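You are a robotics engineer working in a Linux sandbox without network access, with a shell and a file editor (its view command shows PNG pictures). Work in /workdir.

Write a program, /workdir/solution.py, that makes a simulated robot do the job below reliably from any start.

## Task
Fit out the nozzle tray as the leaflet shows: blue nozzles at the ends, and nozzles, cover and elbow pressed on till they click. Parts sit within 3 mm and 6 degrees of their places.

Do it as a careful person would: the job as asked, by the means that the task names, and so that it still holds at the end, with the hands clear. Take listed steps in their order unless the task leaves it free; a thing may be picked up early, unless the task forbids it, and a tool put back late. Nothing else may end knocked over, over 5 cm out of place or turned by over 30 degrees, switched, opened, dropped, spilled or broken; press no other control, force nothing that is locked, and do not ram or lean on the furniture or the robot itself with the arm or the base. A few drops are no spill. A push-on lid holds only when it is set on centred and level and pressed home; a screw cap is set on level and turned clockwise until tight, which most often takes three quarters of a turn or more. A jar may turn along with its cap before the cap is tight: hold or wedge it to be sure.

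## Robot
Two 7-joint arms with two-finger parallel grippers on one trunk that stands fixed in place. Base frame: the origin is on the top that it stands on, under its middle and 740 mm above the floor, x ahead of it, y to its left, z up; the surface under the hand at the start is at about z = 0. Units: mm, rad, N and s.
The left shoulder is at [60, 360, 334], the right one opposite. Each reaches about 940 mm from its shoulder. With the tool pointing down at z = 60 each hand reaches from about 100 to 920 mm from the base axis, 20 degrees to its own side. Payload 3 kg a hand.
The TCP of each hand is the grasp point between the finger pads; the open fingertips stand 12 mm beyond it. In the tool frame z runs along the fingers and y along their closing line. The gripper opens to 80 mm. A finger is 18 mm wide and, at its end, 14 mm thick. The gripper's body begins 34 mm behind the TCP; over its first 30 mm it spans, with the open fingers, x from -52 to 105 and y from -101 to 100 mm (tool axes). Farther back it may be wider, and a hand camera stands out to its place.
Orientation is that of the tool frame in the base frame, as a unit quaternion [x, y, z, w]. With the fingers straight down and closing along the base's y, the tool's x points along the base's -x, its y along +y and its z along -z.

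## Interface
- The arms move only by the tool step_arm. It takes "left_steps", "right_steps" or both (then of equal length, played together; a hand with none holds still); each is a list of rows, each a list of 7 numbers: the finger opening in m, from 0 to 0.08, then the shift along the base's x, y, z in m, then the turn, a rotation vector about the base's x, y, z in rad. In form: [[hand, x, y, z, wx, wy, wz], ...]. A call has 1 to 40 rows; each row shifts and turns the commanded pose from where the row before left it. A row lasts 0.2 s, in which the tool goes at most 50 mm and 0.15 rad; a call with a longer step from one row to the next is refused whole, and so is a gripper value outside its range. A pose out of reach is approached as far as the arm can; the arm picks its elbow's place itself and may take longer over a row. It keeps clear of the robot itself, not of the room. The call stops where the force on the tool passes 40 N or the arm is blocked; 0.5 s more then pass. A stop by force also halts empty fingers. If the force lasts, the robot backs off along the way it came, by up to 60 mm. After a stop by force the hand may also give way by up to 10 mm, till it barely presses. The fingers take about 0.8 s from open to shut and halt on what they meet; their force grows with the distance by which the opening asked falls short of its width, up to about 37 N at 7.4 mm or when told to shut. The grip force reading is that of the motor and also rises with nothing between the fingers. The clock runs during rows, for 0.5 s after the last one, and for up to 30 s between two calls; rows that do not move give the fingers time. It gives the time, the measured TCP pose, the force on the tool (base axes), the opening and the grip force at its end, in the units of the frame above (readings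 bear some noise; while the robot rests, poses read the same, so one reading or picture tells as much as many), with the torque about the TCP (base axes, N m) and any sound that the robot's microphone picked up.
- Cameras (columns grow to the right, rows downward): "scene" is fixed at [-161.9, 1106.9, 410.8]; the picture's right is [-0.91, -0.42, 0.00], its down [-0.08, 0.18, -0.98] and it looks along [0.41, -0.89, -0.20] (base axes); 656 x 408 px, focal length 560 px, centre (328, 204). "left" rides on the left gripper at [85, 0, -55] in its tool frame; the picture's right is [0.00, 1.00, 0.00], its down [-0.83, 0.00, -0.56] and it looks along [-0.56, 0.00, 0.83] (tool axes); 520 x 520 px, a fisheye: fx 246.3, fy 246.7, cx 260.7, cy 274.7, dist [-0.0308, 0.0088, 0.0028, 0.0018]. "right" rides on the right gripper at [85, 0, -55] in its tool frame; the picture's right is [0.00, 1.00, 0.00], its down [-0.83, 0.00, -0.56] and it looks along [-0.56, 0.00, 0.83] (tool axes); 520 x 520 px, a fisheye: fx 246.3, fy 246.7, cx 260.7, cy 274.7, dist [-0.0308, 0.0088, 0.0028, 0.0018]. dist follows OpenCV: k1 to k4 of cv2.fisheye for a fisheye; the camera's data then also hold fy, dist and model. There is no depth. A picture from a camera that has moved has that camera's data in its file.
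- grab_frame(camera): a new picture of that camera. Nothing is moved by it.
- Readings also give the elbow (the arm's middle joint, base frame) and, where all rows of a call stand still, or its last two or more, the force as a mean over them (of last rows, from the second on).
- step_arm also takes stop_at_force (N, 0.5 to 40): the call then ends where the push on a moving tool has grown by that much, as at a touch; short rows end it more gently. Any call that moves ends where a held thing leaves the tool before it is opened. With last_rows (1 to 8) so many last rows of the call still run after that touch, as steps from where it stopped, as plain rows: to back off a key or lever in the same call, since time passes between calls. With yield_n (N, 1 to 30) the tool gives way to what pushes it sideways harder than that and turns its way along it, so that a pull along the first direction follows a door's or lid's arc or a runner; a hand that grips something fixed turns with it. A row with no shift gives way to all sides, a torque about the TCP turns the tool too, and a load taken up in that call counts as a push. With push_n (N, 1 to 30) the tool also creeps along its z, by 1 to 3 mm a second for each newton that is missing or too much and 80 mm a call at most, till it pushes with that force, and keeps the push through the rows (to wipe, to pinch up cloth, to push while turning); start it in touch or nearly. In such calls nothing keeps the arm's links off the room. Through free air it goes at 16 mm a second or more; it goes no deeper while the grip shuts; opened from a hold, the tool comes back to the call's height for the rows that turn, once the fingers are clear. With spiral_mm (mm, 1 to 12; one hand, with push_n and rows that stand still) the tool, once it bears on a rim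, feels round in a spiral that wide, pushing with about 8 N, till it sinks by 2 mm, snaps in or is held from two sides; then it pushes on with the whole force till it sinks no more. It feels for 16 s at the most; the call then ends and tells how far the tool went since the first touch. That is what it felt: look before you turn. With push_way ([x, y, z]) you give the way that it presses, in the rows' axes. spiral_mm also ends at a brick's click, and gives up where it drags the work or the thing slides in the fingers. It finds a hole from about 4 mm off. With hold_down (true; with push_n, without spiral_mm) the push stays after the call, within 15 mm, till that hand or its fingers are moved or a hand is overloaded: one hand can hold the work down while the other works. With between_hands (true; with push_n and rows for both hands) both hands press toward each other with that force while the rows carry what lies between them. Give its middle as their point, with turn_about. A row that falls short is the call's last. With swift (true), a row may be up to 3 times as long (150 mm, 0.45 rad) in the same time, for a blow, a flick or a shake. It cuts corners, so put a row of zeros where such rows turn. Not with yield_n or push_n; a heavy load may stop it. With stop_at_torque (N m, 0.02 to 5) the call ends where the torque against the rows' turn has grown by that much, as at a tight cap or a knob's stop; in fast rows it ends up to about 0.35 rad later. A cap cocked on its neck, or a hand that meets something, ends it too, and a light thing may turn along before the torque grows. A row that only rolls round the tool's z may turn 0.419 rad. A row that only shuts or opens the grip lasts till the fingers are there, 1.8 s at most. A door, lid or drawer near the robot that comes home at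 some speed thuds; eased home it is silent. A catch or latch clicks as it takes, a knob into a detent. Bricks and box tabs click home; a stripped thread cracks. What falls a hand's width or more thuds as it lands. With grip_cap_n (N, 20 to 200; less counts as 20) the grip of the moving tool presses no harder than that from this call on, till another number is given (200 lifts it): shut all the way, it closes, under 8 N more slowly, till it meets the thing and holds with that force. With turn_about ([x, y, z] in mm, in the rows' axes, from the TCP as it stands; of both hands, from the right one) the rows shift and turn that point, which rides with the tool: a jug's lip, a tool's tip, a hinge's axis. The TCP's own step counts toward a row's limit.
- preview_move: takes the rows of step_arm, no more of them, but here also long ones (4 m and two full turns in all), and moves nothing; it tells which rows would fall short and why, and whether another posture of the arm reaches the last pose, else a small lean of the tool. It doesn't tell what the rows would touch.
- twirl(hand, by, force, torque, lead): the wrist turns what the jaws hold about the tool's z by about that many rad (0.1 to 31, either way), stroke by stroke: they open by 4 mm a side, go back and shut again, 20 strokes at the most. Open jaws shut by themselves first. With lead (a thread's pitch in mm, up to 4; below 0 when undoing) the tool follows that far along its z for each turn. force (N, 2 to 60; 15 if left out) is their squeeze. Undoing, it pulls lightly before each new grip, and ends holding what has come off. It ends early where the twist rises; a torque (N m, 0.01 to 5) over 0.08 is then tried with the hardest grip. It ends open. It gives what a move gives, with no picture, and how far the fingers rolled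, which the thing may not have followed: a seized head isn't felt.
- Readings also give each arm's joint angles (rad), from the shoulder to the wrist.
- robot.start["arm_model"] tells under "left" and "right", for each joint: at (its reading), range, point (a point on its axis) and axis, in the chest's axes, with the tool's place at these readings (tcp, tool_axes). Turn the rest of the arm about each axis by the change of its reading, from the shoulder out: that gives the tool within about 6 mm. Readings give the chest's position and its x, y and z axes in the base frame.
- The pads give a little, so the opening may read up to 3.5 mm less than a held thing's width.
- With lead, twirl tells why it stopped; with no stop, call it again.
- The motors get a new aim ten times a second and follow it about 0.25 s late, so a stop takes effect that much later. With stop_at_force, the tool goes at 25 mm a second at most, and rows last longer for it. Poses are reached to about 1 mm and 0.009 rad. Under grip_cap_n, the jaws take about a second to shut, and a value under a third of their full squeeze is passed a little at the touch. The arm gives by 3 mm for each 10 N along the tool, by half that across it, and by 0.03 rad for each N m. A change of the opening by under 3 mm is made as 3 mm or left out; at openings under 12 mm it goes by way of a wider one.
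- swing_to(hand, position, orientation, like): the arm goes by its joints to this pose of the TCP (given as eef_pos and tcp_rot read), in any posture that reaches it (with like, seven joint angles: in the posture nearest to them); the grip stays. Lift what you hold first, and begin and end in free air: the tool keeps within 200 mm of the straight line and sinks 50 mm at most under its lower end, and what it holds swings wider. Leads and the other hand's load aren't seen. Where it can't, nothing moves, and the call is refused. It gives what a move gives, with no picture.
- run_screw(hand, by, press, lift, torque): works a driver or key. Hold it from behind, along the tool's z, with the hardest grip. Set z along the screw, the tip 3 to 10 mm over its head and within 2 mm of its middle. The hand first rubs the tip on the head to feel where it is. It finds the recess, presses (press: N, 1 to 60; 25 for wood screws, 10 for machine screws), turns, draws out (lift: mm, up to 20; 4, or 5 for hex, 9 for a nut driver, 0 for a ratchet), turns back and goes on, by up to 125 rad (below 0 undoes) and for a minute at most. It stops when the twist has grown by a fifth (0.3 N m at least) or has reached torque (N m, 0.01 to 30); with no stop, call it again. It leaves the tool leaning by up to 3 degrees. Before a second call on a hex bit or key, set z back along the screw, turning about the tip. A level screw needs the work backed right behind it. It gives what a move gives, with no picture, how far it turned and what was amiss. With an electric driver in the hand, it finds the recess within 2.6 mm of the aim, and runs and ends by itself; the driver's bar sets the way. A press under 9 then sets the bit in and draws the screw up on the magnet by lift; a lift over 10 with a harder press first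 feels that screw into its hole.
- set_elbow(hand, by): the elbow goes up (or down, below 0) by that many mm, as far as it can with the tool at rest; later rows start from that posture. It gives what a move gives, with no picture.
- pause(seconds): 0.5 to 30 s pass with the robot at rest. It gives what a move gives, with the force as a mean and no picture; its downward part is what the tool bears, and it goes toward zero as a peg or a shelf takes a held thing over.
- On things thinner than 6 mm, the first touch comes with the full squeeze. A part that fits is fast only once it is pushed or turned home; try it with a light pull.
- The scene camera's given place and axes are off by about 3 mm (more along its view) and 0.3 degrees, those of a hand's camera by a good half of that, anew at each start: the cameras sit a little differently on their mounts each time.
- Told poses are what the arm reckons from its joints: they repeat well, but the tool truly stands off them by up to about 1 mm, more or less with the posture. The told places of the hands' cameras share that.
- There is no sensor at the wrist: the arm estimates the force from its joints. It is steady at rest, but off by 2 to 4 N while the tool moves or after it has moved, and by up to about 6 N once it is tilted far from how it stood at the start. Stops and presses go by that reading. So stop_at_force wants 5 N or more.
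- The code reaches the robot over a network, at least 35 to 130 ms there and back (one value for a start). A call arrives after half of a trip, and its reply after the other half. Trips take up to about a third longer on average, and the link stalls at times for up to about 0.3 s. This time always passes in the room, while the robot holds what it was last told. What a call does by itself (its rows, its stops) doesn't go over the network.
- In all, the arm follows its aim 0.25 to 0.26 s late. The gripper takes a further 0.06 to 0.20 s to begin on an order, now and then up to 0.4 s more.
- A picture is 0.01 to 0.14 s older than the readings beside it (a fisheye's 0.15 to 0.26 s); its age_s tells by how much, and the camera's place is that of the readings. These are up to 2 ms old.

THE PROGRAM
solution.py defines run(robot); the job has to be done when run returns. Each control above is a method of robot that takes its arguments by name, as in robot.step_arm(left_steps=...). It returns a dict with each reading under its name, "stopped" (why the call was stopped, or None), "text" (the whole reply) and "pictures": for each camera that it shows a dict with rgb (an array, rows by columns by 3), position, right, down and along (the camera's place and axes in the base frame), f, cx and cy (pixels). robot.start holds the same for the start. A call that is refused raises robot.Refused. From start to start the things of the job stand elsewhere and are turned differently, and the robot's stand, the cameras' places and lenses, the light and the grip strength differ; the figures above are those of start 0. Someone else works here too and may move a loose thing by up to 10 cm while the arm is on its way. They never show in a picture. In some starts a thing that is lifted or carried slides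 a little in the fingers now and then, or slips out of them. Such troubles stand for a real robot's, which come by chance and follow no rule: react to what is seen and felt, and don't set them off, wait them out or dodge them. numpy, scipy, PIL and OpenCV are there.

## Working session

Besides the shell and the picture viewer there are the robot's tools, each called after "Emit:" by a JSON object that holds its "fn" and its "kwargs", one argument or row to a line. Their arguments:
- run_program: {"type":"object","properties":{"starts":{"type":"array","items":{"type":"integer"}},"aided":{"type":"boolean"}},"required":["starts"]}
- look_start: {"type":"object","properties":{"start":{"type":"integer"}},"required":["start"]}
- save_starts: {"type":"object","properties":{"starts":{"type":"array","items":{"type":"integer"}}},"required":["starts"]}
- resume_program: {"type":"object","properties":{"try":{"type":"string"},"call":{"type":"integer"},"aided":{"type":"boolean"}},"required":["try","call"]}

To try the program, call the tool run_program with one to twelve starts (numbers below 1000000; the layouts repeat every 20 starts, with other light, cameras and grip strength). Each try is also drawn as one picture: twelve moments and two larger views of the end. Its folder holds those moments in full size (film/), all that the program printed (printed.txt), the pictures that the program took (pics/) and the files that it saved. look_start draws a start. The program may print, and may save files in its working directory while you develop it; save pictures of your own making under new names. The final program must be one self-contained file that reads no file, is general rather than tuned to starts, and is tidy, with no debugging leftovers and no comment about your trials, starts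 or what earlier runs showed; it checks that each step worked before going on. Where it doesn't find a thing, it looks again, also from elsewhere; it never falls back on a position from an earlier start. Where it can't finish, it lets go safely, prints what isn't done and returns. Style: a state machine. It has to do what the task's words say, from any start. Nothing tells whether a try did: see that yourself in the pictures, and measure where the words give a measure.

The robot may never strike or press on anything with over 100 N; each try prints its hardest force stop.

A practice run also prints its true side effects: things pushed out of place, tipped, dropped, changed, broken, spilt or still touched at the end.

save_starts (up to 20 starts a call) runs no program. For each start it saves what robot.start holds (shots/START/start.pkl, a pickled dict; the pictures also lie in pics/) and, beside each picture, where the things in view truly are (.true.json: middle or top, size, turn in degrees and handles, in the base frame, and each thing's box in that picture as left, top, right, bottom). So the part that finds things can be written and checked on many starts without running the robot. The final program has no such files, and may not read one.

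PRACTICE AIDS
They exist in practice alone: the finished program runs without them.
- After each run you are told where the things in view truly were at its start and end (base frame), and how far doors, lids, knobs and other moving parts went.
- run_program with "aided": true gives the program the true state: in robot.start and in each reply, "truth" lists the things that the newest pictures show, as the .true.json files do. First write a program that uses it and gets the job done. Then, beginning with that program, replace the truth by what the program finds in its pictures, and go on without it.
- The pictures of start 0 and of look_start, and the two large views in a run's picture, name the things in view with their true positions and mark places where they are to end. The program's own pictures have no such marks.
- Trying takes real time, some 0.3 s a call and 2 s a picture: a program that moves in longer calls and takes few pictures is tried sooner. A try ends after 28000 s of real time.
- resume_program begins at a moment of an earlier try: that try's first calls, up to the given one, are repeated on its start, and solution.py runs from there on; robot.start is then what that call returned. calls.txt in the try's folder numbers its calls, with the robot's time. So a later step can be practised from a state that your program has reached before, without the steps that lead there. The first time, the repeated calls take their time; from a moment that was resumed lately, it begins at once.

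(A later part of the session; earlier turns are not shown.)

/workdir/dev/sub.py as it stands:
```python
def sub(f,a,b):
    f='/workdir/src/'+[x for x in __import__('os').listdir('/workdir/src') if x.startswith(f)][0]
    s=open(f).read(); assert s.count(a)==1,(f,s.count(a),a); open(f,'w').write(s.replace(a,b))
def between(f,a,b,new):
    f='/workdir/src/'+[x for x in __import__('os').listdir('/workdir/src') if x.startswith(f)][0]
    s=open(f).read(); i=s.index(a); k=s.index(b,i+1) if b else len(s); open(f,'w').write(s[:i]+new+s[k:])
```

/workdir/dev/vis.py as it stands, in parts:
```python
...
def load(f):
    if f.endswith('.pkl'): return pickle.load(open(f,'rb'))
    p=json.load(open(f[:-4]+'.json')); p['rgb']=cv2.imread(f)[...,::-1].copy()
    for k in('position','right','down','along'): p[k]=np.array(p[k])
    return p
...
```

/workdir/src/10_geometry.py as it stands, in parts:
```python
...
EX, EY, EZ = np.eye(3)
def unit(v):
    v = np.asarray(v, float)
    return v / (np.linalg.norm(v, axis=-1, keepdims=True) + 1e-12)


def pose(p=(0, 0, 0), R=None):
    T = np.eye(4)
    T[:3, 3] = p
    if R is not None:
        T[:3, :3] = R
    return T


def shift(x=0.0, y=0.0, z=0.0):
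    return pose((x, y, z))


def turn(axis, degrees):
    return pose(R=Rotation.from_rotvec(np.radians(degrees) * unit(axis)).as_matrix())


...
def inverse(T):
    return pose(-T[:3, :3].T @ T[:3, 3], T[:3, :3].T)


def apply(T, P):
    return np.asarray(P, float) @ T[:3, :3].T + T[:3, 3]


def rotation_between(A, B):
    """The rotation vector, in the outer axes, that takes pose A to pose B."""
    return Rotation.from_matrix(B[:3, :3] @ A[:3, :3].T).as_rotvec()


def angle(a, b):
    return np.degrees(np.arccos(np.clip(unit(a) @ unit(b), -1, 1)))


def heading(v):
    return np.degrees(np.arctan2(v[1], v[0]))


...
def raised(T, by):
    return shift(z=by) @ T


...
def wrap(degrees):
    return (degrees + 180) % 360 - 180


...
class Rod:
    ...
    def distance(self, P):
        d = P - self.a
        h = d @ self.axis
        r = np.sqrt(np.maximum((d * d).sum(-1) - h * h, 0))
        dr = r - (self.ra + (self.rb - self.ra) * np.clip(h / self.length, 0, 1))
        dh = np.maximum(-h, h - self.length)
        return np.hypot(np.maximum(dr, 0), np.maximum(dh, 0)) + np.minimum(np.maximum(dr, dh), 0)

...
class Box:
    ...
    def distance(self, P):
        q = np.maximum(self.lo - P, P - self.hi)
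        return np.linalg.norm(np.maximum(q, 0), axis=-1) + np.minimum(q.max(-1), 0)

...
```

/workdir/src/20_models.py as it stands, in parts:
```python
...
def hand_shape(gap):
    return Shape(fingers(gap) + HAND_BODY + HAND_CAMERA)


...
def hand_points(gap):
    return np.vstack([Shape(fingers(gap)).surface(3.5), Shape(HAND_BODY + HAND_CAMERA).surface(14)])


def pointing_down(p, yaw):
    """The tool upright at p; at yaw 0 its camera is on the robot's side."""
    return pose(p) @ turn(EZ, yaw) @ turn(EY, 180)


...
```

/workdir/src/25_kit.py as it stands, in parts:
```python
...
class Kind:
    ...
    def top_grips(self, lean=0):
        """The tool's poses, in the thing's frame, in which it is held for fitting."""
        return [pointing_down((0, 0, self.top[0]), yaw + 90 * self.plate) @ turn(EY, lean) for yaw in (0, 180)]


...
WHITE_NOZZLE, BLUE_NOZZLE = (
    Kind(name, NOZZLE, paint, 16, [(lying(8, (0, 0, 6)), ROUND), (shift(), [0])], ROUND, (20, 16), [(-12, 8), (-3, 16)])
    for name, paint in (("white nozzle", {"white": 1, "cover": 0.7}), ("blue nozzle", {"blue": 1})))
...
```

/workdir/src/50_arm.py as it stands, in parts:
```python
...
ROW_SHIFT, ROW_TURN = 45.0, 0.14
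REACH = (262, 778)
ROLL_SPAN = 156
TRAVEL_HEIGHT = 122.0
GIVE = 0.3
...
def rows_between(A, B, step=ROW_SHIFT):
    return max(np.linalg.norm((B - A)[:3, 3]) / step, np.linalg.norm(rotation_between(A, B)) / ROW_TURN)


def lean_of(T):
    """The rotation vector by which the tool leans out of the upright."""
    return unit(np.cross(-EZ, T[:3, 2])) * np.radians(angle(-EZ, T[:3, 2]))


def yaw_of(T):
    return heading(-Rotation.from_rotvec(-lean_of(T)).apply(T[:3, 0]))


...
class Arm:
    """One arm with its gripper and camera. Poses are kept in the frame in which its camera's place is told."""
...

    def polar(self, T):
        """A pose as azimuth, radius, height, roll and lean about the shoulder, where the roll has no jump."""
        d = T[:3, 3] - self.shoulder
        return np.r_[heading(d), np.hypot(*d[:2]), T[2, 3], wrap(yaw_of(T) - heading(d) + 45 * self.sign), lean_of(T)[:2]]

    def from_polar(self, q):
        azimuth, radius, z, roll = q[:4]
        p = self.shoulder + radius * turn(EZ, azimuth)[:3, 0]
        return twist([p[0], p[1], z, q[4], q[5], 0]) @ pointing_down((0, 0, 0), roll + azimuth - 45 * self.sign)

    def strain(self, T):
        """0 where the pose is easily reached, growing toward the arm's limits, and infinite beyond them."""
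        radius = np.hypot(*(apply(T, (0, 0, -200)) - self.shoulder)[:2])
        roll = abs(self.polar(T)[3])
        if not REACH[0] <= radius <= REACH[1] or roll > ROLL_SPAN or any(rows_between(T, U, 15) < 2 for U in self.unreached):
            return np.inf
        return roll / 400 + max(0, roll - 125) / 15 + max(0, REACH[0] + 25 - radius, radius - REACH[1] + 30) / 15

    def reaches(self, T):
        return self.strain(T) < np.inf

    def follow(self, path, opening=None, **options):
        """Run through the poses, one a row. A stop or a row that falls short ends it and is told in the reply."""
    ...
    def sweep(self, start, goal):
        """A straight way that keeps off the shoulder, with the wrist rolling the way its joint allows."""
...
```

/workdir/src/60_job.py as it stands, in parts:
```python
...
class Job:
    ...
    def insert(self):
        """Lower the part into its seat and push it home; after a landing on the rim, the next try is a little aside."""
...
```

```bash
cd /workdir && cat dev/lib.py | head -30; cat > dev/tik.py <<'EOF'
from lib import *
import pickle
s=pickle.load(open('/workdir/shots/23/start.pkl','rb'))
print(s['arm_model']['right']['range'], s['arm_model']['right']['at'], s['arm_model']['right']['axis'])
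def wrist(sign,T):
    sh=np.array([60,sign*360,334.]); z=T[:3,2]; fl=apply(T,(0,0,-207))-sh
    f=unit(fl*(1,1,0))
    for _ in range(6):
        u=unit(f-(f@z)*z); W=fl-88*u; d=np.linalg.norm(W)
        inner=np.arccos(np.clip((d*d+392.8**2-326.6**2)/(2*d*392.8),-1,1))
        pitch=np.arcsin(W[2]/d)-inner+np.radians(12.1)
        f=np.cos(pitch)*unit(W*(1,1,0))+np.sin(pitch)*EZ
    q7=np.degrees(np.arctan2(u@T[:3,1],-u@T[:3,0]))
    side=unit(np.cross(EZ,W)); q5=angle(np.cross(f,z),side)
    return d,angle(f,z),q5,q7
for sign in(1,-1):
    m=s['arm_model']['left' if sign>0 else 'right']; T=pose(np.array(m['tcp'])+(0,0,334),np.array(m['tool_axes']).T)
    print(np.round(wrist(sign,T),1),np.degrees(m['at']).round(1))
print(np.round(wrist(1,pointing_down((330,600,300),0)),1), np.round(wrist(1,pointing_down((391,-31,139),179)),1))
for giver in (1,-1):
  print('giver',giver)
  for x,y,z in ((390,0,125),(390,0,200),(390,-80*giver,125),(390,80*giver,125)):
   for gl in (45,30,60):
    row=[]
    for v in (-60,-30,0,30,60):
        G=pointing_down((x,y,z),-90*giver+v)@turn(EY,-gl)
        part=G@pose((-12,0,0))@turn(EY,-90)@turn(EZ,90)
        ts=[part@g for g in WHITE_NOZZLE.top_grips()]
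        w=wrist(giver,G); r=f"G{w[1]:3.0f}/{wrap(w[3]+45*giver):4.0f}"
        for t in ts:
            w=wrist(-giver,t); r+=f" {w[1]:2.0f}/{wrap(w[3]-45*giver):4.0f}"
        row.append(r)
    print((x,y,z),gl,' | '.join(row))
EOF
cd dev && python tik.py
```

```text
import glob,pickle,json,os,sys
_ns=globals()
for _f in sorted(glob.glob('/workdir/src/*.py')):
    exec(compile(open(_f).read(),_f,'exec'),_ns)
from vis import load,save,bright
[[-2.86234, 2.86234], [-1.72788, 1.72788], [-2.86234, 2.86234], [0.10472, 3.03687], [-2.86234, 2.86234], [-0.57596, 3.12414], [-3.64774, 2.07694]] [0.21782, 0.09425, 0.09355, 2.00085, -0.01012, 1.04737, 0.31608] [[0.0, 0.0, 1.0], [-0.216, 0.9764, 0.0], [0.092, 0.0203, 0.9956], [-0.3059, 0.952, 0.0088], [0.823, 0.2691, -0.5002], [-0.3107, 0.9505, 0.0001], [-0.0005, -0.0001, -1.0]]
[464.1  77.3   0.   -1.8] [ 2.20e+00 -1.00e-01 -3.00e-01  1.27e+02 -0.00e+00  5.31e+01  1.80e+00]
[520.   84.2   0.   17.7] [ 12.5   5.4   5.4 114.6  -0.6  60.   18.1]
[323.4  81.2   0.   41.6] [424.5  56.8   0.  131.2]
giver 1
(390, 0, 125) 45 G 82/ 177 15/-167 15/  13 | G 59/ 165 14/-119 14/  61 | G 32/ 156 35/ -63 35/ 117 | G 13/-147 63/ -74 63/ 106 | G 14/-108 86/ -87 86/  93
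(390, 0, 125) 30 G 71/ 171 22/-167 22/  13 | G 52/ 151 18/-112 18/  68 | G 30/ 127 46/ -85 46/  95 | G 12/ 107 73/ -85 73/  95 | G 13/ -17 98/ -90 98/  90
(390, 0, 125) 60 G 94/-179 15/  96 15/ -84 | G 70/ 175 13/   0 13/-180 | G 43/ 177 33/ -35 33/ 145 | G 18/-158 56/ -60 56/ 120 | G 22/-105 75/ -80 75/ 100
(390, 0, 200) 45 G 89/ 172 15/ 148 15/ -32 | G 66/ 157 15/ -69 15/ 111 | G 36/ 141 40/ -48 40/ 132 | G 16/ 175 70/ -66 70/ 114 | G 15/ -73 94/ -82 94/  98
(390, 0, 200) 30 G 79/ 167 16/-171 16/   9 | G 61/ 144 14/-125 14/  55 | G 39/ 117 46/ -71 46/ 109 | G 21/  73 78/ -77 78/ 103 | G 23/   8 104/ -85 104/  95
(390, 0, 200) 60 G100/ 175 28/  80 28/-100 | G 74/ 167 26/  19 26/-161 | G 43/ 163 44/ -25 44/ 155 | G 13/-146 65/ -54 65/ 126 | G 15/-101 84/ -76 84/ 104
(390, -80, 125) 45 G 81/ 171 13/-137 13/  43 | G 56/ 158 15/-104 15/  76 | G 27/ 148 42/ -69 42/ 111 | G 14/-148 68/ -80 68/ 100 | G 15/ -72 89/ -93 89/  87
(390, -80, 125) 30 G 71/ 164 19/-152 19/  28 | G 51/ 143 26/-103 26/  77 | G 29/ 116 54/ -88 54/  92 | G 12/  67 80/ -90 80/  90 | G 20/  -9 101/ -96 101/  84
(390, -80, 125) 60 G 92/ 175 14/ 116 14/ -64 | G 65/ 170 15/ -23 15/ 157 | G 36/ 173 38/ -45 38/ 135 | G 11/-147 59/ -68 59/ 112 | G 23/ -92 76/ -87 76/  93
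(390, 80, 125) 45 G 84/-176 16/ 156 16/ -24 | G 64/ 171 15/-119 15/  61 | G 38/ 162 29/ -56 29/ 124 | G 14/-161 59/ -67 59/ 113 | G 11/-136 85/ -80 85/ 100
(390, 80, 125) 30 G 71/ 178 24/-179 24/   1 | G 54/ 159 11/-125 11/  55 | G 33/ 137 38/ -82 38/  98 | G 14/ 135 68/ -80 68/ 100 | G 14/ -47 96/ -84 96/  96
(390, 80, 125) 60 G 97/-173 22/  96 22/ -84 | G 76/-180 14/  26 14/-154 | G 51/ 180 32/ -25 32/ 155 | G 26/-164 54/ -52 54/ 128 | G 20/-118 75/ -74 75/ 106
giver -1
(390, 0, 125) 45 G 14/ 108 86/ -93 86/  87 | G 13/ 147 63/-106 63/  74 | G 32/-156 35/-117 35/  63 | G 59/-165 14/ -61 14/ 119 | G 82/-177 15/ -13 15/ 167
(390, 0, 125) 30 G 13/  17 98/ -90 98/  90 | G 12/-107 73/ -95 73/  85 | G 30/-127 46/ -95 46/  85 | G 52/-151 18/ -68 18/ 112 | G 71/-171 22/ -13 22/ 167
(390, 0, 125) 60 G 22/ 105 75/-100 75/  80 | G 18/ 158 56/-120 56/  60 | G 43/-177 33/-145 33/  35 | G 70/-175 13/ 180 13/  -0 | G 94/ 179 15/  84 15/ -96
(390, 0, 200) 45 G 15/  73 94/ -98 94/  82 | G 16/-175 70/-114 70/  66 | G 36/-141 40/-132 40/  48 | G 66/-157 15/-111 15/  69 | G 89/-172 15/  32 15/-148
(390, 0, 200) 30 G 23/  -8 104/ -95 104/  85 | G 21/ -73 78/-103 78/  77 | G 39/-117 46/-109 46/  71 | G 61/-144 14/ -55 14/ 125 | G 79/-167 16/  -9 16/ 171
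(390, 0, 200) 60 G 15/ 101 84/-104 84/  76 | G 13/ 146 65/-126 65/  54 | G 43/-163 44/-155 44/  25 | G 74/-167 26/ 161 26/ -19 | G100/-175 28/ 100 28/ -80
(390, 80, 125) 45 G 15/  72 89/ -87 89/  93 | G 14/ 148 68/-100 68/  80 | G 27/-148 42/-111 42/  69 | G 56/-158 15/ -76 15/ 104 | G 81/-171 13/ -43 13/ 137
(390, 80, 125) 30 G 20/   9 101/ -84 101/  96 | G 12/ -67 80/ -90 80/  90 | G 29/-116 54/ -92 54/  88 | G 51/-143 26/ -77 26/ 103 | G 71/-164 19/ -28 19/ 152
(390, 80, 125) 60 G 23/  92 76/ -93 76/  87 | G 11/ 147 59/-112 59/  68 | G 36/-173 38/-135 38/  45 | G 65/-170 15/-157 15/  23 | G 92/-175 14/  64 14/-116
(390, -80, 125) 45 G 11/ 136 85/-100 85/  80 | G 14/ 161 59/-113 59/  67 | G 38/-162 29/-124 29/  56 | G 64/-171 15/ -61 15/ 119 | G 84/ 176 16/  24 16/-156
(390, -80, 125) 30 G 14/  47 96/ -96 96/  84 | G 14/-135 68/-100 68/  80 | G 33/-137 38/ -98 38/  82 | G 54/-159 11/ -55 11/ 125 | G 71/-178 24/  -1 24/ 179
(390, -80, 125) 60 G 20/ 118 75/-106 75/  74 | G 26/ 164 54/-128 54/  52 | G 51/-180 32/-155 32/  25 | G 76/ 180 14/ 154 14/ -26 | G 97/ 173 22/  84 22/ -96
```

```bash
cd /workdir/dev && sed -i 's/-inner+np.radians(12.1)/-inner-np.radians(12.1)/; s/wrap(w\[3\]+45\*giver)/wrap(w[3]-45*giver)/; s/wrap(w\[3\]-45\*giver):4.0f}"$/wrap(w[3]+45*giver):4.0f}"/' tik.py && python - <<'EOF'
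s=open('tik.py').read()
s=s[:s.index("for giver in")]+'''
for giver in (1,):
  for x,y,z in ((390,0,125),(390,0,200),(390,-120*giver,125),(390,120*giver,125),(430,0,125),(330,0,140)):
   for gl in (45,30,60):
    row=[]
    for v in (-60,-30,0,30,60):
        G=pointing_down((x,y,z),-90*giver+v)@turn(EY,-gl)
        part=G@pose((-12,0,0))@turn(EY,-90)@turn(EZ,90)
        ts=[part@g for g in WHITE_NOZZLE.top_grips()]
        w=wrist(giver,G); r=f"G{w[1]:3.0f}/{wrap(w[3]-45*giver):4.0f}"
        w=[wrist(-giver,t) for t in ts]; r+=f" T{w[0][1]:3.0f}/{wrap(w[0][3]+45*giver):4.0f},{wrap(w[1][3]+45*giver):4.0f}"
        row.append(r)
    print((x,y,z),gl,' | '.join(row))
'''
open('tik.py','w').write(s.replace("print(s['arm_model']","0 and print(s['arm_model']"))
EOF
python tik.py
```

```text
[464.1  53.1   0.   -1.8] [ 2.20e+00 -1.00e-01 -3.00e-01  1.27e+02 -0.00e+00  5.31e+01  1.80e+00]
[520.   60.    0.   17.7] [ 12.5   5.4   5.4 114.6  -0.6  60.   18.1]
[323.4  57.    0.   41.6] [424.5  32.6   0.  131.2]
(390, 0, 125) 45 G 65/ 101 T 18/ -71, 109 | G 49/  96 T 16/ -25, 155 | G 32/  98 T 33/  -4, 176 | G 18/ 117 T 51/  -4, 176 | G 20/ 158 T 68/ -10, 170
(390, 0, 125) 30 G 51/  94 T 40/ -58, 122 | G 36/  81 T 39/ -35, 145 | G 19/  75 T 50/ -20, 160 | G  8/ 129 T 65/ -14, 166 | G 10/ 150 T 82/ -15, 165
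(390, 0, 125) 60 G 79/ 106 T 11/ -67, 113 | G 63/ 106 T 10/ -33, 147 | G 49/ 112 T 21/  22,-158 | G 40/ 126 T 39/  12,-168 | G 41/ 147 T 55/  -2, 178
(390, 0, 200) 45 G 71/  96 T 11/ -79, 101 | G 53/  86 T 10/ -33, 147 | G 31/  82 T 32/  13,-167 | G  9/ 118 T 56/   6,-174 | G 12/ 167 T 75/  -5, 175
(390, 0, 200) 30 G 59/  88 T 29/ -69, 111 | G 42/  70 T 27/ -27, 153 | G 23/  52 T 47/  -7, 173 | G 12/  89 T 68/  -6, 174 | G 12/-168 T 88/ -10, 170
(390, 0, 200) 60 G 84/ 101 T 10/-131,  49 | G 65/  97 T 11/  33,-147 | G 45/ 100 T 26/  43,-137 | G 28/ 119 T 46/  22,-158 | G 30/ 156 T 63/   3,-177
(390, -120, 125) 45 G 65/  93 T 18/ -53, 127 | G 45/  87 T 24/ -17, 163 | G 25/  91 T 41/  -8, 172 | G  9/ 126 T 57/ -11, 169 | G 19/ 174 T 70/ -18, 162
(390, -120, 125) 30 G 52/  84 T 41/ -49, 131 | G 35/  69 T 46/ -30, 150 | G 16/  62 T 57/ -22, 158 | G 14/ 127 T 71/ -19, 161 | G 13/-168 T 85/ -22, 158
(390, -120, 125) 60 G 78/  98 T  6/ -39, 141 | G 58/  99 T 10/  -9, 171 | G 41/ 108 T 27/  14,-166 | G 31/ 130 T 43/   2,-178 | G 37/ 157 T 56/ -11, 169
(390, 120, 125) 45 G 66/ 109 T 20/ -86,  94 | G 53/ 103 T  8/ -37, 143 | G 39/ 102 T 26/   2,-178 | G 25/ 113 T 47/   4,-176 | G 21/ 142 T 68/  -1, 179
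(390, 120, 125) 30 G 51/ 103 T 38/ -68, 112 | G 39/  91 T 31/ -40, 140 | G 25/  83 T 42/ -17, 163 | G 10/ 106 T 60/  -8, 172 | G  5/ 121 T 81/  -7, 173
(390, 120, 125) 60 G 81/ 113 T 13/-115,  65 | G 68/ 111 T 15/ -32, 148 | G 56/ 114 T 17/  35,-145 | G 46/ 123 T 37/  23,-157 | G 44/ 138 T 56/   7,-173
(430, 0, 125) 45 G 68/ 101 T 16/ -69, 111 | G 51/  94 T 16/ -19, 161 | G 33/  95 T 34/  -2, 178 | G 17/ 112 T 53/  -2, 178 | G 17/ 157 T 72/  -9, 171
(430, 0, 125) 30 G 54/  94 T 38/ -57, 123 | G 39/  80 T 38/ -32, 148 | G 22/  71 T 50/ -17, 163 | G 10/ 120 T 67/ -12, 168 | G 10/ 148 T 86/ -14, 166
(430, 0, 125) 60 G 82/ 105 T 11/ -64, 116 | G 65/ 103 T 11/ -22, 158 | G 49/ 109 T 23/  25,-155 | G 38/ 123 T 42/  12,-168 | G 38/ 146 T 58/  -2, 178
(330, 0, 140) 45 G 62/ 101 T 21/ -77, 103 | G 46/  96 T 14/ -34, 146 | G 29/ 100 T 29/  -5, 175 | G 16/ 125 T 48/  -3, 177 | G 22/ 163 T 65/ -10, 170
(330, 0, 140) 30 G 48/  92 T 42/ -63, 117 | G 33/  80 T 37/ -39, 141 | G 16/  77 T 48/ -21, 159 | G  6/ 136 T 63/ -15, 165 | G 10/ 165 T 79/ -16, 164
(330, 0, 140) 60 G 76/ 107 T 11/ -88,  92 | G 61/ 107 T  9/ -42, 138 | G 47/ 114 T 17/  24,-156 | G 39/ 130 T 36/  15,-165 | G 42/ 150 T 52/   0,-180
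```

```bash
cd /workdir/dev && python - <<'EOF'
from sub import *
between('50_','    def polar(self','    def from_polar','''    def wrist(self, T):
        """The wrist's bend, and its roll from the middle of its range, at a pose reached with the elbow up."""
        flange = apply(T, (0, 0, -HAND_LENGTH)) - self.shoulder
        forearm = unit(flange * (1, 1, 0))
        for _ in range(4):
            outward = unit(forearm - (forearm @ T[:3, 2]) * T[:3, 2])
            joint = flange - WRIST_OFFSET * outward
            d = np.linalg.norm(joint)
            dip = np.arccos(min(1, (d * d + FOREARM ** 2 - UPPER_ARM ** 2) / (2 * d * FOREARM))) + FOREARM_KINK
            forearm = unit(unit(joint * (1, 1, 0)) + np.tan(np.clip(np.arcsin(joint[2] / d) - dip, -1.5, 1.5)) * EZ)
        return angle(forearm, T[:3, 2]), wrap(heading(-outward @ T[:3, :3]) + 45 * self.sign)

    def polar(self, T):
        """A pose as azimuth, radius, height, roll and lean about the shoulder, where the roll has no jump."""
        d, roll = T[:3, 3] - self.shoulder, self.wrist(T)[1]
        roll += wrap(yaw_of(T) - heading(d) + 45 * self.sign - roll)
        return np.r_[heading(d), np.hypot(*d[:2]), T[2, 3], roll, lean_of(T)[:2]]

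''')
between('50_','        radius = np.hypot(*(apply(T, (0, 0, -200))','    def reaches','''        radius = np.hypot(*(apply(T, (0, 0, -200)) - self.shoulder)[:2])
        if not REACH[0] <= radius <= REACH[1] or any(rows_between(T, U, 15) < 2 for U in self.unreached):
            return np.inf
        bend, roll = np.abs(self.wrist(T))
        if roll > ROLL_SPAN:
            return np.inf
        return roll / 400 + (max(0, roll - 125) + max(0, 25 - bend)
                             + max(0, REACH[0] + 25 - radius, radius - REACH[1] + 30)) / 15

''')
sub('50_','REACH = (262, 778)\n','REACH = (262, 778)\nUPPER_ARM, FOREARM, FOREARM_KINK, WRIST_OFFSET, HAND_LENGTH = 326.6, 392.8, 0.211, 88.0, 207.0\n')
EOF
cat tplan.py | head -30
cat > tik.py <<'EOF'
from lib import *
import pickle
class R: pass
def mkarms(n=23):
    r=R(); r.start=pickle.load(open(f'/workdir/shots/{n}/start.pkl','rb')); rd=dict(r.start)
    return [Arm(r,s,rd) for s in('left','right')]
if __name__=='__main__':
  L,Rr=mkarms()
  for a in(L,Rr):
    for T in (a.aim,a.home,pointing_down((300,0,60),70)): print(np.round(a.wrist(T),1),a.polar(T).round(1))
  res=[]
  for x,y,v,gl in product((360,390,420),(0,60,120,180),range(-100,1,10),(15,22,30,38,45)):
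    G=pointing_down((x,y,140),-90+v)@turn(EY,-gl)
    part=G@pose((-12,0,0))@turn(EY,-90)@turn(EZ,90)
    c=L.strain(G); w=[]
    for g in WHITE_NOZZLE.top_grips():
        t=part@g; c+=max(Rr.strain(t),Rr.strain(t@shift(z=-110))); w+=list(np.round(Rr.wrist(t)))+list(np.round(Rr.wrist(t@shift(z=-110))))
        P=apply(t,hand_points(30)); low=P[:,2].min()
    res.append((round(c,2),x,y,v,gl,np.round(L.wrist(G)).tolist(),[int(k) for k in w],round(low),round(apply(G,hand_points(16))[:,0].max())))
  for r in sorted(res)[:14]: print(r)
  print()
  for r in [r for r in sorted(res) if r[4]>=38][:5]: print(r)
EOF
python tik.py
```

```text
from tfind import *
class FA(Arm):
    def __init__(s,side):
        s.side=side; s.sign=1 if side=='left' else -1; s.shoulder=np.array([60.,s.sign*360,334]); s.unreached=[]
for s in map(int,sys.argv[1:]):
    f=f'/tmp/scene{s}.pkl'
    if not os.path.exists(f):
        log=getlog(s); plans=[Plan(e['view']) for e in log[2:6]]; sc=Scene(); sc.set_up([p.view for p in plans])
        for p in plans: sc.update(p)
        pickle.dump((sc.kit,sc.leaflet,[(t.kind.name,t.T,t.score) for t in sc.loose]),open(f,'wb'))
    sc=Scene(); sc.kit,sc.leaflet,L=pickle.load(open(f,'rb')); sc.tray=Thing(EMPTY_TRAY,sc.kit); K={k.name:k for k in PARTS}
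    sc.loose=[Thing(K[n],T,None,x) for n,T,x in L if x>.6]; pl=Planner(sc,[FA('left'),FA('right')]); print('start',s)
    for st in STEPS:
        t0=time.time(); ch=[(pl.picking(st,t),t) for t in sc.loose if t.kind is st.kind]; g,t=min(ch,key=lambda x:x[0].cost); dt=time.time()-t0
        if g.arm is None: print('  NONE',st.kind.name); continue
        h=inverse(g.tool)@t.T; a,b=pl.fitting(st,g.arm,h),pl.taking(st,g.arm,h,g.width); room=sc.room(g.tool,g.opening); sc.loose.remove(t); x=''
        if min(a.cost,b.cost)>10: t0=time.time(); c=pl.laying(st.kind,g.arm,h,t.T); x=f'lay {c.cost:.1f} {c.pose[:3,3].round()} {time.time()-t0:.1f}s'
        elif a.cost<b.cost: x=f'yaw {yaw_of(sc.seat(st)@a.pose@inverse(h)):.0f}'
        print(f"  {st.kind.name[:5]} {t.middle.round()} {g.arm.side[0]} c{g.cost:.1f} w{g.width} o{g.opening} yaw {yaw_of(g.tool):.0f} lean {angle(g.tool[:3,2],-EZ):.0f} room {room:.1f} fit {a.cost:.1f} take {b.cost:.1f} {dt:.1f}s {x}")
        sc.fitted.append(Thing(st.kind,sc.seat(st)))
[53.2 46.8] [ -1.9 527.2 277.8  46.9  -0.    0. ]
[57.1  3.4] [ 41.6 361.2 300.    3.4   0.   -0. ]
[ 15.2 171.3] [-56.3 432.7  60.  171.3   0.   -0. ]
[ 60.2 -62.8] [ 17.8 574.2 313.  -62.8  -0.    0. ]
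[57.1 -3.4] [-41.6 361.2 300.   -3.4   0.   -0. ]
[ 15.2 -31.3] [ 56.3 432.7  60.  -31.3   0.   -0. ]
(np.float64(0.67), 360, 180, -50, 15, [36.0, -88.0], [54, 59, 59, 60, 54, -121, 59, -120], 60, 474)
(np.float64(0.68), 360, 60, -70, 15, [40.0, -90.0], [64, 60, 69, 63, 64, -120, 69, -117], 60, 483)
(np.float64(0.68), 360, 120, -60, 15, [37.0, -89.0], [60, 60, 64, 62, 60, -120, 64, -118], 60, 477)
(np.float64(0.68), 390, 120, -60, 15, [39.0, -90.0], [58, 59, 62, 61, 58, -121, 62, -119], 60, 507)
(np.float64(0.68), 390, 180, -50, 15, [37.0, -89.0], [53, 58, 57, 58, 53, -122, 57, -122], 60, 504)
(np.float64(0.68), 420, 120, -60, 15, [40.0, -91.0], [56, 59, 60, 60, 56, -121, 60, -120], 60, 537)
(np.float64(0.68), 420, 120, -50, 22, [44.0, -91.0], [43, 56, 43, 59, 43, -124, 43, -121], 71, 546)
(np.float64(0.68), 420, 180, -50, 15, [38.0, -90.0], [51, 57, 55, 57, 51, -123, 55, -123], 60, 534)
(np.float64(0.69), 360, 0, -80, 15, [43.0, -93.0], [68, 60, 73, 63, 68, -120, 73, -117], 60, 486)
(np.float64(0.69), 360, 120, -70, 15, [40.0, -96.0], [63, 64, 68, 66, 63, -116, 68, -114], 60, 483)
(np.float64(0.69), 360, 180, -60, 15, [38.0, -95.0], [58, 64, 62, 65, 58, -116, 62, -115], 60, 477)
(np.float64(0.69), 390, 0, -80, 15, [45.0, -94.0], [67, 60, 71, 63, 67, -120, 71, -117], 60, 516)
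(np.float64(0.69), 390, 60, -70, 15, [41.0, -92.0], [63, 60, 67, 63, 63, -120, 67, -117], 60, 513)
(np.float64(0.69), 390, 120, -50, 22, [42.0, -91.0], [45, 57, 45, 61, 45, -123, 45, -119], 71, 516)

(np.float64(0.74), 390, 120, -60, 38, [61.0, -106.0], [26, 76, 27, 88, 26, -104, 27, -92], 101, 544)
(np.float64(0.75), 360, 0, -90, 38, [70.0, -109.0], [45, 79, 54, 91, 45, -101, 54, -89], 101, 529)
(np.float64(0.75), 360, 0, -80, 38, [67.0, -105.0], [39, 77, 45, 93, 39, -103, 45, -87], 101, 528)
(np.float64(0.75), 360, 60, -80, 38, [66.0, -109.0], [40, 81, 47, 93, 40, -99, 47, -87], 101, 528)
(np.float64(0.75), 360, 60, -70, 38, [62.0, -105.0], [34, 77, 38, 92, 34, -103, 38, -88], 101, 523)
```

```bash
cd /workdir/dev && python - <<'EOF'
from sub import *
s=open('/workdir/src/50_arm.py').read(); w=s[s.index('    def wrist(self'):s.index('    def polar(self')]
open('wrist.py','w').write("from lib import *\nUPPER_ARM, FOREARM, FOREARM_KINK, WRIST_OFFSET, HAND_LENGTH = 326.6, 392.8, 0.211, 88.0, 207.0\nif 1:\n"+w+"Arm.wrist=wrist\n")
between('50_','    def wrist(self','    def from_polar','''    def polar(self, T):
        """A pose as azimuth, radius, height, roll and lean about the shoulder, where the roll has no jump."""
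        d = T[:3, 3] - self.shoulder
        roll = wrap(yaw_of(T) - heading(d) + 45 * self.sign)
        return np.r_[heading(d), np.hypot(*d[:2]), T[2, 3], roll, lean_of(T)[:2]]

''')
between('50_','        radius = np.hypot(*(apply(T, (0, 0, -200))','    def reaches','''        radius = np.hypot(*(apply(T, (0, 0, -200)) - self.shoulder)[:2])
        roll = abs(self.polar(T)[3])
        if not REACH[0] <= radius <= REACH[1] or roll > ROLL_SPAN:
            return np.inf
        if any(rows_between(T, U, 15) < 2 for U in self.unreached):
            return np.inf
        return roll / 400 + (max(0, roll - 125) + max(0, REACH[0] + 25 - radius, radius - REACH[1] + 30)) / 15

''')
sub('50_','UPPER_ARM, FOREARM, FOREARM_KINK, WRIST_OFFSET, HAND_LENGTH = 326.6, 392.8, 0.211, 88.0, 207.0\n','')
EOF
python - <<'EOF'
import sys; sys.path.insert(0,'/workdir/dev')
s=open('/workdir/dev/tik.py').read()
s=s[:s.index("  for a in(L,Rr)")].replace('from lib import *','from wrist import *')+'''
  for x,y,v in ((390,120,-55),(400,100,-60),(400,150,-55),(400,60,-70),(400,0,-80)):
    G=pointing_down((x,y,140),-90+v)@turn(EY,-30); part=G@pose((-12,0,0))@turn(EY,-90)@turn(EZ,90)
    print(x,y,v,'giver',np.round(L.wrist(G)),L.polar(G)[3].round())
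    for g in WHITE_NOZZLE.top_grips():
        t=part@g; pre=t@shift(z=-110); path=Rr.sweep(Rr.home,pre); w=np.array([Rr.wrist(p) for p in path])
        print('   ',np.round(Rr.wrist(t)),Rr.polar(t)[3].round(),Rr.polar(pre)[3].round(),round(Rr.strain(pre),1),'path bend',w[:,0].min().round(),'roll',w[:,1].min().round(),w[:,1].max().round(), 'minr',min(np.hypot(*(apply(p,(0,0,-200))-Rr.shoulder)[:2]) for p in path).round(), apply(pre,(0,0,-207)).round())
'''
open('/workdir/dev/tik.py','w').write(s)
EOF
python tik.py
```

```text
390 120 -55 giver [ 51. -99.] -64.0
    [34. 65.] -156.0 -161.0 inf path bend 6.0 roll -81.0 100.0 minr 168.0 [142. -53. 315.]
    [  34. -115.] 24.0 19.0 0.0 path bend 7.0 roll -154.0 178.0 minr 168.0 [142. -53. 315.]
400 100 -60 giver [  54. -100.] -68.0
    [36. 67.] -160.0 -165.0 inf path bend 11.0 roll -95.0 157.0 minr 168.0 [138. -51. 315.]
    [  36. -113.] 20.0 15.0 0.0 path bend 6.0 roll -172.0 23.0 minr 168.0 [138. -51. 315.]
400 150 -55 giver [  53. -102.] -68.0
    [33. 68.] -157.0 -161.0 inf path bend 11.0 roll -73.0 138.0 minr 178.0 [152. -23. 315.]
    [  33. -112.] 23.0 19.0 0.0 path bend 10.0 roll -169.0 35.0 minr 178.0 [152. -23. 315.]
400 60 -70 giver [  57. -102.] -74.0
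    [41. 70.] -168.0 -174.0 inf path bend 6.0 roll -113.0 160.0 minr 163.0 [116. -43. 315.]
    [  41. -110.] 12.0 6.0 0.0 path bend 7.0 roll -108.0 14.0 minr 163.0 [116. -43. 315.]
400 0 -80 giver [  61. -103.] -78.0
    [46. 70.] -174.0 178.0 inf path bend 16.0 roll 2.0 86.0 minr 164.0 [102. -52. 315.]
    [  46. -110.] 6.0 -2.0 0.0 path bend 16.0 roll -99.0 9.0 minr 164.0 [102. -52. 315.]
```

View /workdir/runs/024_start23/film.png

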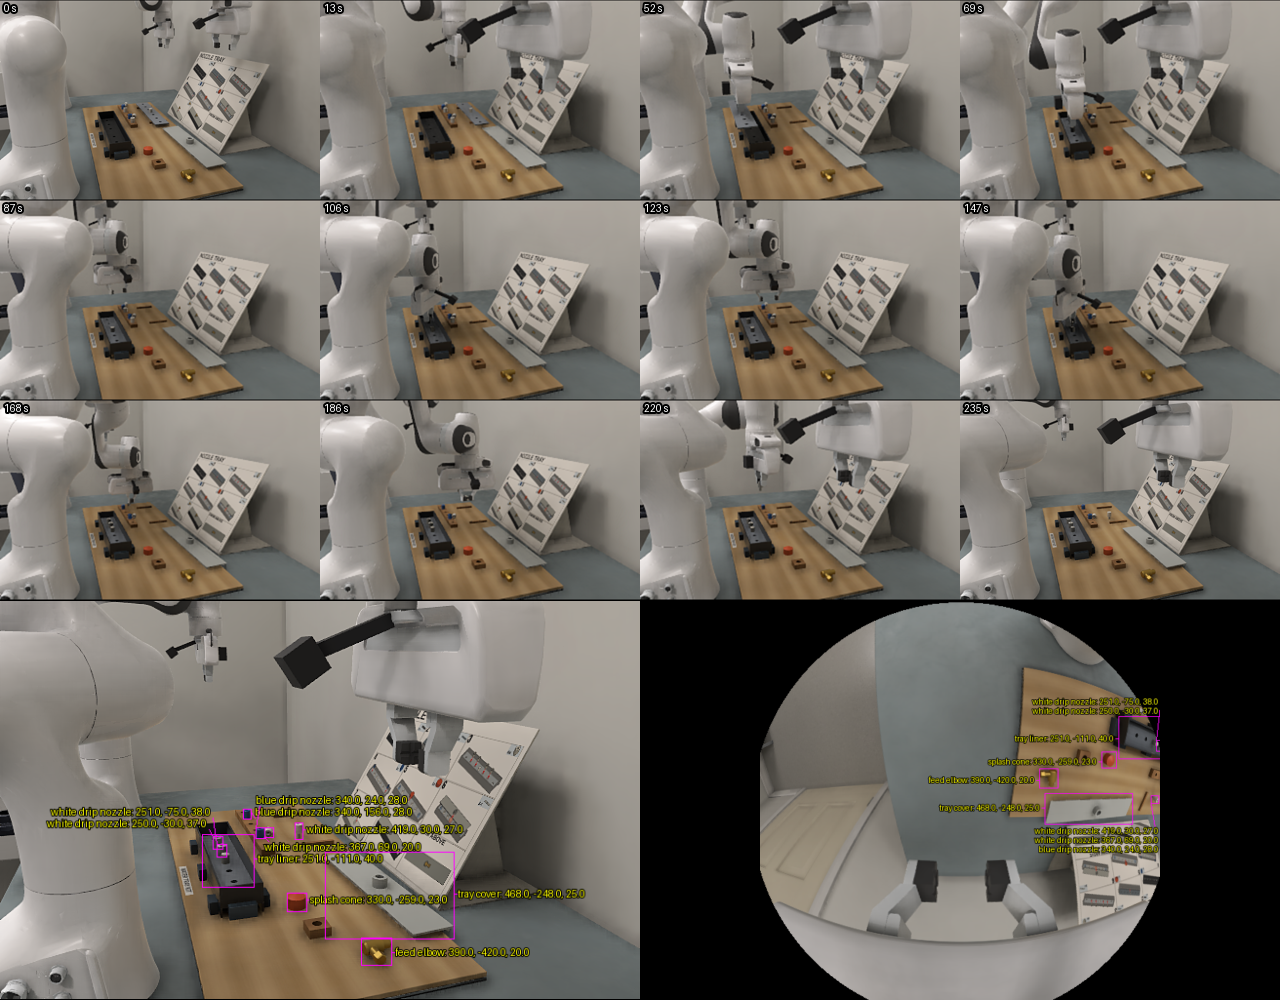

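```bash
cd /workdir/dev && cat > kin.py <<'EOF'
from lib import *
import pickle
from scipy.optimize import least_squares
_s=pickle.load(open('/workdir/shots/23/start.pkl','rb'))
def fk(side,q,all=False):
    m=_s['arm_model'][side]; T=np.eye(4); pts=[]
    for a,p,ax,qq in zip(m['at'],m['point'],m['axis'],q):
        p=np.array(p)+(0,0,334); pts.append(apply(T,p)); T=T@pose(p)@turn(ax,np.degrees(qq-a))@pose(-p)
    T=T@pose(np.array(m['tcp'])+(0,0,334),np.array(m['tool_axes']).T)
    return (T,np.array(pts)) if all else T
RNG=np.array(_s['arm_model']['left']['range'])
def ik(side,T,like,w=0.01):
    def f(q):
        A=fk(side,q); return np.r_[(A-T)[:3,3]/100,rotation_between(A,T)*2,w*(q-like)]
    r=least_squares(f,np.clip(like,RNG[:,0]+.01,RNG[:,1]-.01),bounds=RNG.T); return r.x,np.linalg.norm(f(r.x)[:6])
def margin(q): return np.minimum(q-RNG[:,0],RNG[:,1]-q).min()
def cond(side,q):
    A=fk(side,q); J=np.array([np.r_[(fk(side,q+1e-4*e)-A)[:3,3]/300,rotation_between(A,fk(side,q+1e-4*e))]/1e-4 for e in np.eye(7)]).T
    return np.linalg.svd(J)[1][-1]
if __name__=='__main__':
  rng=np.random.default_rng(0)
  for x,y,z,v,gl in ((390,-50,125,0,45),(390,-60,140,25,40),(390,-120,140,55,30)):
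    G=pointing_down((x,y,z),90+v)@turn(EY,-gl); part=G@pose((-12,0,0))@turn(EY,-90)@turn(EZ,90)
    for g in WHITE_NOZZLE.top_grips():
        t=part@g; print((x,y,z,v,gl),'yaw',round(yaw_of(t))); sols=[]
        for k in range(25):
            q,e=ik('left',t,rng.uniform(RNG[:,0],RNG[:,1])*(.6,.6,.6,1,.8,.6,1),0.02)
            if e<.01 and abs(q[0])<2.3: sols.append((round(min(margin(q),.5)+cond('left',q),2),round(margin(q),2),round(cond('left',q),2),q.round(1).tolist(),fk('left',q,1)[1][3].round().tolist()))
        for s in sorted(sols)[::-1][:3]: print('   ',*s)
EOF
python kin.py
```

```text
(390, -50, 125, 0, 45) yaw 180
    0.8 0.39 0.42 [-0.6, 0.8, 1.2, 2.7, 0.1, -0.2, -2.8] [301.0, 424.0, 545.0]
    0.76 0.39 0.38 [-0.6, 0.8, 1.3, 2.6, 0.5, -0.2, -3.1] [302.0, 422.0, 544.0]
    0.76 0.39 0.38 [-0.6, 0.8, 1.3, 2.6, 0.5, -0.2, -3.1] [302.0, 422.0, 544.0]
(390, -50, 125, 0, 45) yaw 0
    0.87 0.54 0.37 [-1.0, -0.6, 1.8, 2.5, 1.9, 1.0, -0.7] [37.0, 161.0, 592.0]
    0.85 0.56 0.35 [1.7, 0.3, -0.9, 2.5, 1.8, 0.7, -0.8] [108.0, 225.0, 627.0]
    0.83 0.57 0.33 [1.4, 0.2, -0.6, 2.5, 1.8, 0.6, -0.8] [126.0, 242.0, 631.0]
(390, -60, 140, 25, 40) yaw -155
    0.85 0.39 0.47 [-0.6, -1.3, 1.7, 2.6, 2.5, 1.1, -3.2] [-138.0, 113.0, 415.0]
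    0.72 0.37 0.35 [-0.7, 1.1, 1.3, 2.5, -2.5, 0.4, -0.2] [327.0, 494.0, 466.0]
    0.69 0.26 0.43 [-0.7, -1.0, 1.7, 2.6, 2.4, 0.9, -3.4] [-96.0, 126.0, 500.0]
(390, -60, 140, 25, 40) yaw 25
    0.86 0.47 0.4 [-0.7, -0.7, 1.7, 2.6, 2.4, 0.8, -0.4] [-49.0, 148.0, 557.0]
    0.86 0.46 0.4 [-0.7, -0.8, 1.7, 2.6, 2.4, 0.8, -0.4] [-57.0, 144.0, 549.0]
    0.83 0.46 0.37 [-0.8, -0.5, 1.8, 2.5, 2.4, 0.6, -0.6] [3.0, 177.0, 598.0]
(390, -120, 140, 55, 30) yaw -125
    0.84 0.41 0.43 [-0.1, 0.5, 1.1, 2.4, -2.5, 0.9, 0.8] [245.0, 301.0, 596.0]
    0.83 0.42 0.41 [-0.0, 0.4, 1.0, 2.4, -2.4, 0.8, 0.9] [231.0, 291.0, 603.0]
    0.83 0.4 0.43 [-0.2, 0.6, 1.2, 2.5, -2.5, 0.9, 0.8] [272.0, 322.0, 579.0]
(390, -120, 140, 55, 30) yaw 55
    0.84 0.41 0.43 [-0.1, 0.5, 1.1, 2.4, -2.5, 0.9, -2.3] [255.0, 308.0, 591.0]
    0.83 0.42 0.42 [-0.0, 0.4, 1.0, 2.4, -2.4, 0.8, -2.3] [235.0, 294.0, 601.0]
    0.83 0.42 0.41 [0.0, 0.4, 1.0, 2.4, -2.4, 0.8, -2.2] [222.0, 284.0, 607.0]
```

```bash
cd /workdir/dev && cat > tik2.py <<'EOF'
from kin import *
from tik import mkarms
L,Rr=mkarms()
def nominal(a,T):
    az,_,_,roll=a.polar(T)[:4]; return np.r_[np.radians(-a.sign*az),0,0,2.3,0,.9,np.radians(a.sign*roll-45)]
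def path(a,q0,q1,G=None):
    lo=1e9; far=-1e9; near=1e9; mr=1e9
    for s in np.linspace(0,1,25):
        T,pts=fk(a.side,q0+s*(q1-q0),1); P=apply(T,hand_points(30)); lo=min(lo,P[:,2].min()); far=max(far,(P[:,0]-.5*P[:,2]).max())
        if G is not None: near=min(near,hand_shape(16).distance(apply(inverse(G),P)).min())
    return f"lowest {lo:.0f} leaflet-x {far:.0f} giver {near:.0f}"
for a,b in((L,Rr),(Rr,L)):
  qh,_=ik(a.side,a.home,nominal(a,a.home)); print('home',qh.round(1))
  for gl in(45,37.5,60):
    G=pointing_down((390,50*b.sign,125),-90*b.sign)@turn(EY,-gl); part=G@pose((-12,0,0))@turn(EY,-2*gl)@turn(EZ,90)
    for g in WHITE_NOZZLE.top_grips():
        t=part@g; pre=t@shift(z=-130); like=np.array([-.6,.8,1.2,2.7,.1,-.2,-2.8 if abs(yaw_of(t))>90 else .35])
        q,e=ik(a.side,pre,like); q2,e2=ik(a.side,t,q); print(a.side,gl,round(yaw_of(t)),q.round(1),round(margin(q),2),round(margin(q2),2),round(e+e2,3),path(a,qh,q,G))
        up=pointing_down((350,80*a.sign,230),-90*a.sign); q3,_=ik(a.side,raised(t,60),q2); q4,_=ik(a.side,up,nominal(a,up)); print('      back',q4.round(1),path(a,q3,q4))
  break
EOF
python tik2.py
```

```text
home [-0.7 -0.5 -0.   2.7 -0.   1.  -0.7]
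left 45 180 [-1.3  0.7  1.8  2.8 -0.1  0.2 -2.7] 0.21 0.39 0.0 lowest 55 leaflet-x 459 giver 96
      back [ 0.8 -0.3 -0.   2.7 -0.   0.8 -0.8] lowest 69 leaflet-x 396 giver 1000000000
left 45 0 [-1.3  0.7  1.8  2.8 -0.1  0.2  0.5] 0.21 0.38 0.0 lowest 53 leaflet-x 406 giver 97
      back [ 0.8 -0.3 -0.   2.7 -0.   0.8 -0.8] lowest 67 leaflet-x 387 giver 1000000000
left 37.5 180 [-1.3  1.2  1.4  2.9 -0.1  0.  -3.1] 0.15 0.28 0.0 lowest -16 leaflet-x 437 giver 111
      back [ 0.8 -0.3 -0.   2.7 -0.   0.8 -0.8] lowest -6 leaflet-x 397 giver 1000000000
left 37.5 0 [-1.3  1.2  1.3  2.9 -0.1  0.   0. ] 0.15 0.28 0.0 lowest -18 leaflet-x 386 giver 111
      back [ 0.8 -0.3 -0.   2.7 -0.   0.8 -0.8] lowest -13 leaflet-x 405 giver 1000000000
left 60 180 [-0.4 -0.1  1.3  2.2  0.1  0.9 -2.3] 0.81 0.73 0.0 lowest 263 leaflet-x 450 giver 66
      back [ 0.8 -0.3 -0.   2.7 -0.   0.8 -0.8] lowest 189 leaflet-x 370 giver 1000000000
left 60 0 [-0.4 -0.1  1.3  2.2  0.1  0.9  0.8] 0.81 0.73 0.0 lowest 263 leaflet-x 398 giver 66
      back [ 0.8 -0.3 -0.   2.7 -0.   0.8 -0.8] lowest 189 leaflet-x 340 giver 1000000000
```

```bash
cd /workdir/dev && python - <<'EOF'
s=open('tik2.py').read()
s=s.replace("(390,50*b.sign,125)","(410,60*b.sign,135)").replace("turn(EY,-2*gl)","turn(EY,2*gl-180)").replace("pre=t@shift(z=-130)","pre=raised(t@shift(z=-100),70)").replace("-.6,.8,1.2,2.7,.1,-.2,-2.8 if abs(yaw_of(t))>90 else .35","-.6,.8,1.2,2.6,.1,-.1,-2.8 if abs(yaw_of(t))>90 else .35")
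s=s.replace("raised(t,60)","raised(t,70)").replace("(350,80*a.sign,230)","(380,0,230)")
open('tik2.py','w').write(s)
EOF
python tik2.py
```

```text
home [-0.7 -0.5 -0.   2.7 -0.   1.  -0.7]
left 45 180 [-1.3  0.7  1.9  2.7 -0.1  0.3 -2.6] 0.34 0.45 0.0 lowest 75 leaflet-x 477 giver 96
      back [ 0.8 -0.1 -0.   2.4 -0.   0.8 -0.7] lowest 84 leaflet-x 412 giver 1000000000
left 45 0 [-1.3  0.7  1.9  2.7 -0.1  0.3  0.6] 0.34 0.44 0.0 lowest 75 leaflet-x 423 giver 96
      back [ 0.8 -0.1 -0.   2.4 -0.   0.8 -0.7] lowest 81 leaflet-x 407 giver 1000000000
left 37.5 180 [-1.3  0.6  2.   2.6 -0.2  0.4 -2.4] 0.41 0.48 0.0 lowest 91 leaflet-x 482 giver 86
      back [ 0.8 -0.1 -0.   2.4 -0.   0.8 -0.7] lowest 104 leaflet-x 410 giver 1000000000
left 37.5 0 [-1.3  0.7  2.   2.6 -0.2  0.4  0.7] 0.41 0.48 0.0 lowest 93 leaflet-x 427 giver 86
      back [ 0.8 -0.1 -0.   2.4 -0.   0.8 -0.7] lowest 102 leaflet-x 401 giver 1000000000
left 60 180 [-1.3  1.   1.7  2.8 -0.   0.1 -2.8] 0.24 0.32 0.0 lowest 37 leaflet-x 468 giver 115
      back [ 0.8 -0.1 -0.   2.4 -0.   0.8 -0.7] lowest 31 leaflet-x 416 giver 1000000000
left 60 0 [-1.3  1.   1.7  2.8 -0.   0.1  0.3] 0.24 0.32 0.0 lowest 33 leaflet-x 416 giver 115
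      back [ 0.8 -0.1 -0.   2.4 -0.   0.8 -0.7] lowest 25 leaflet-x 421 giver 1000000000
```

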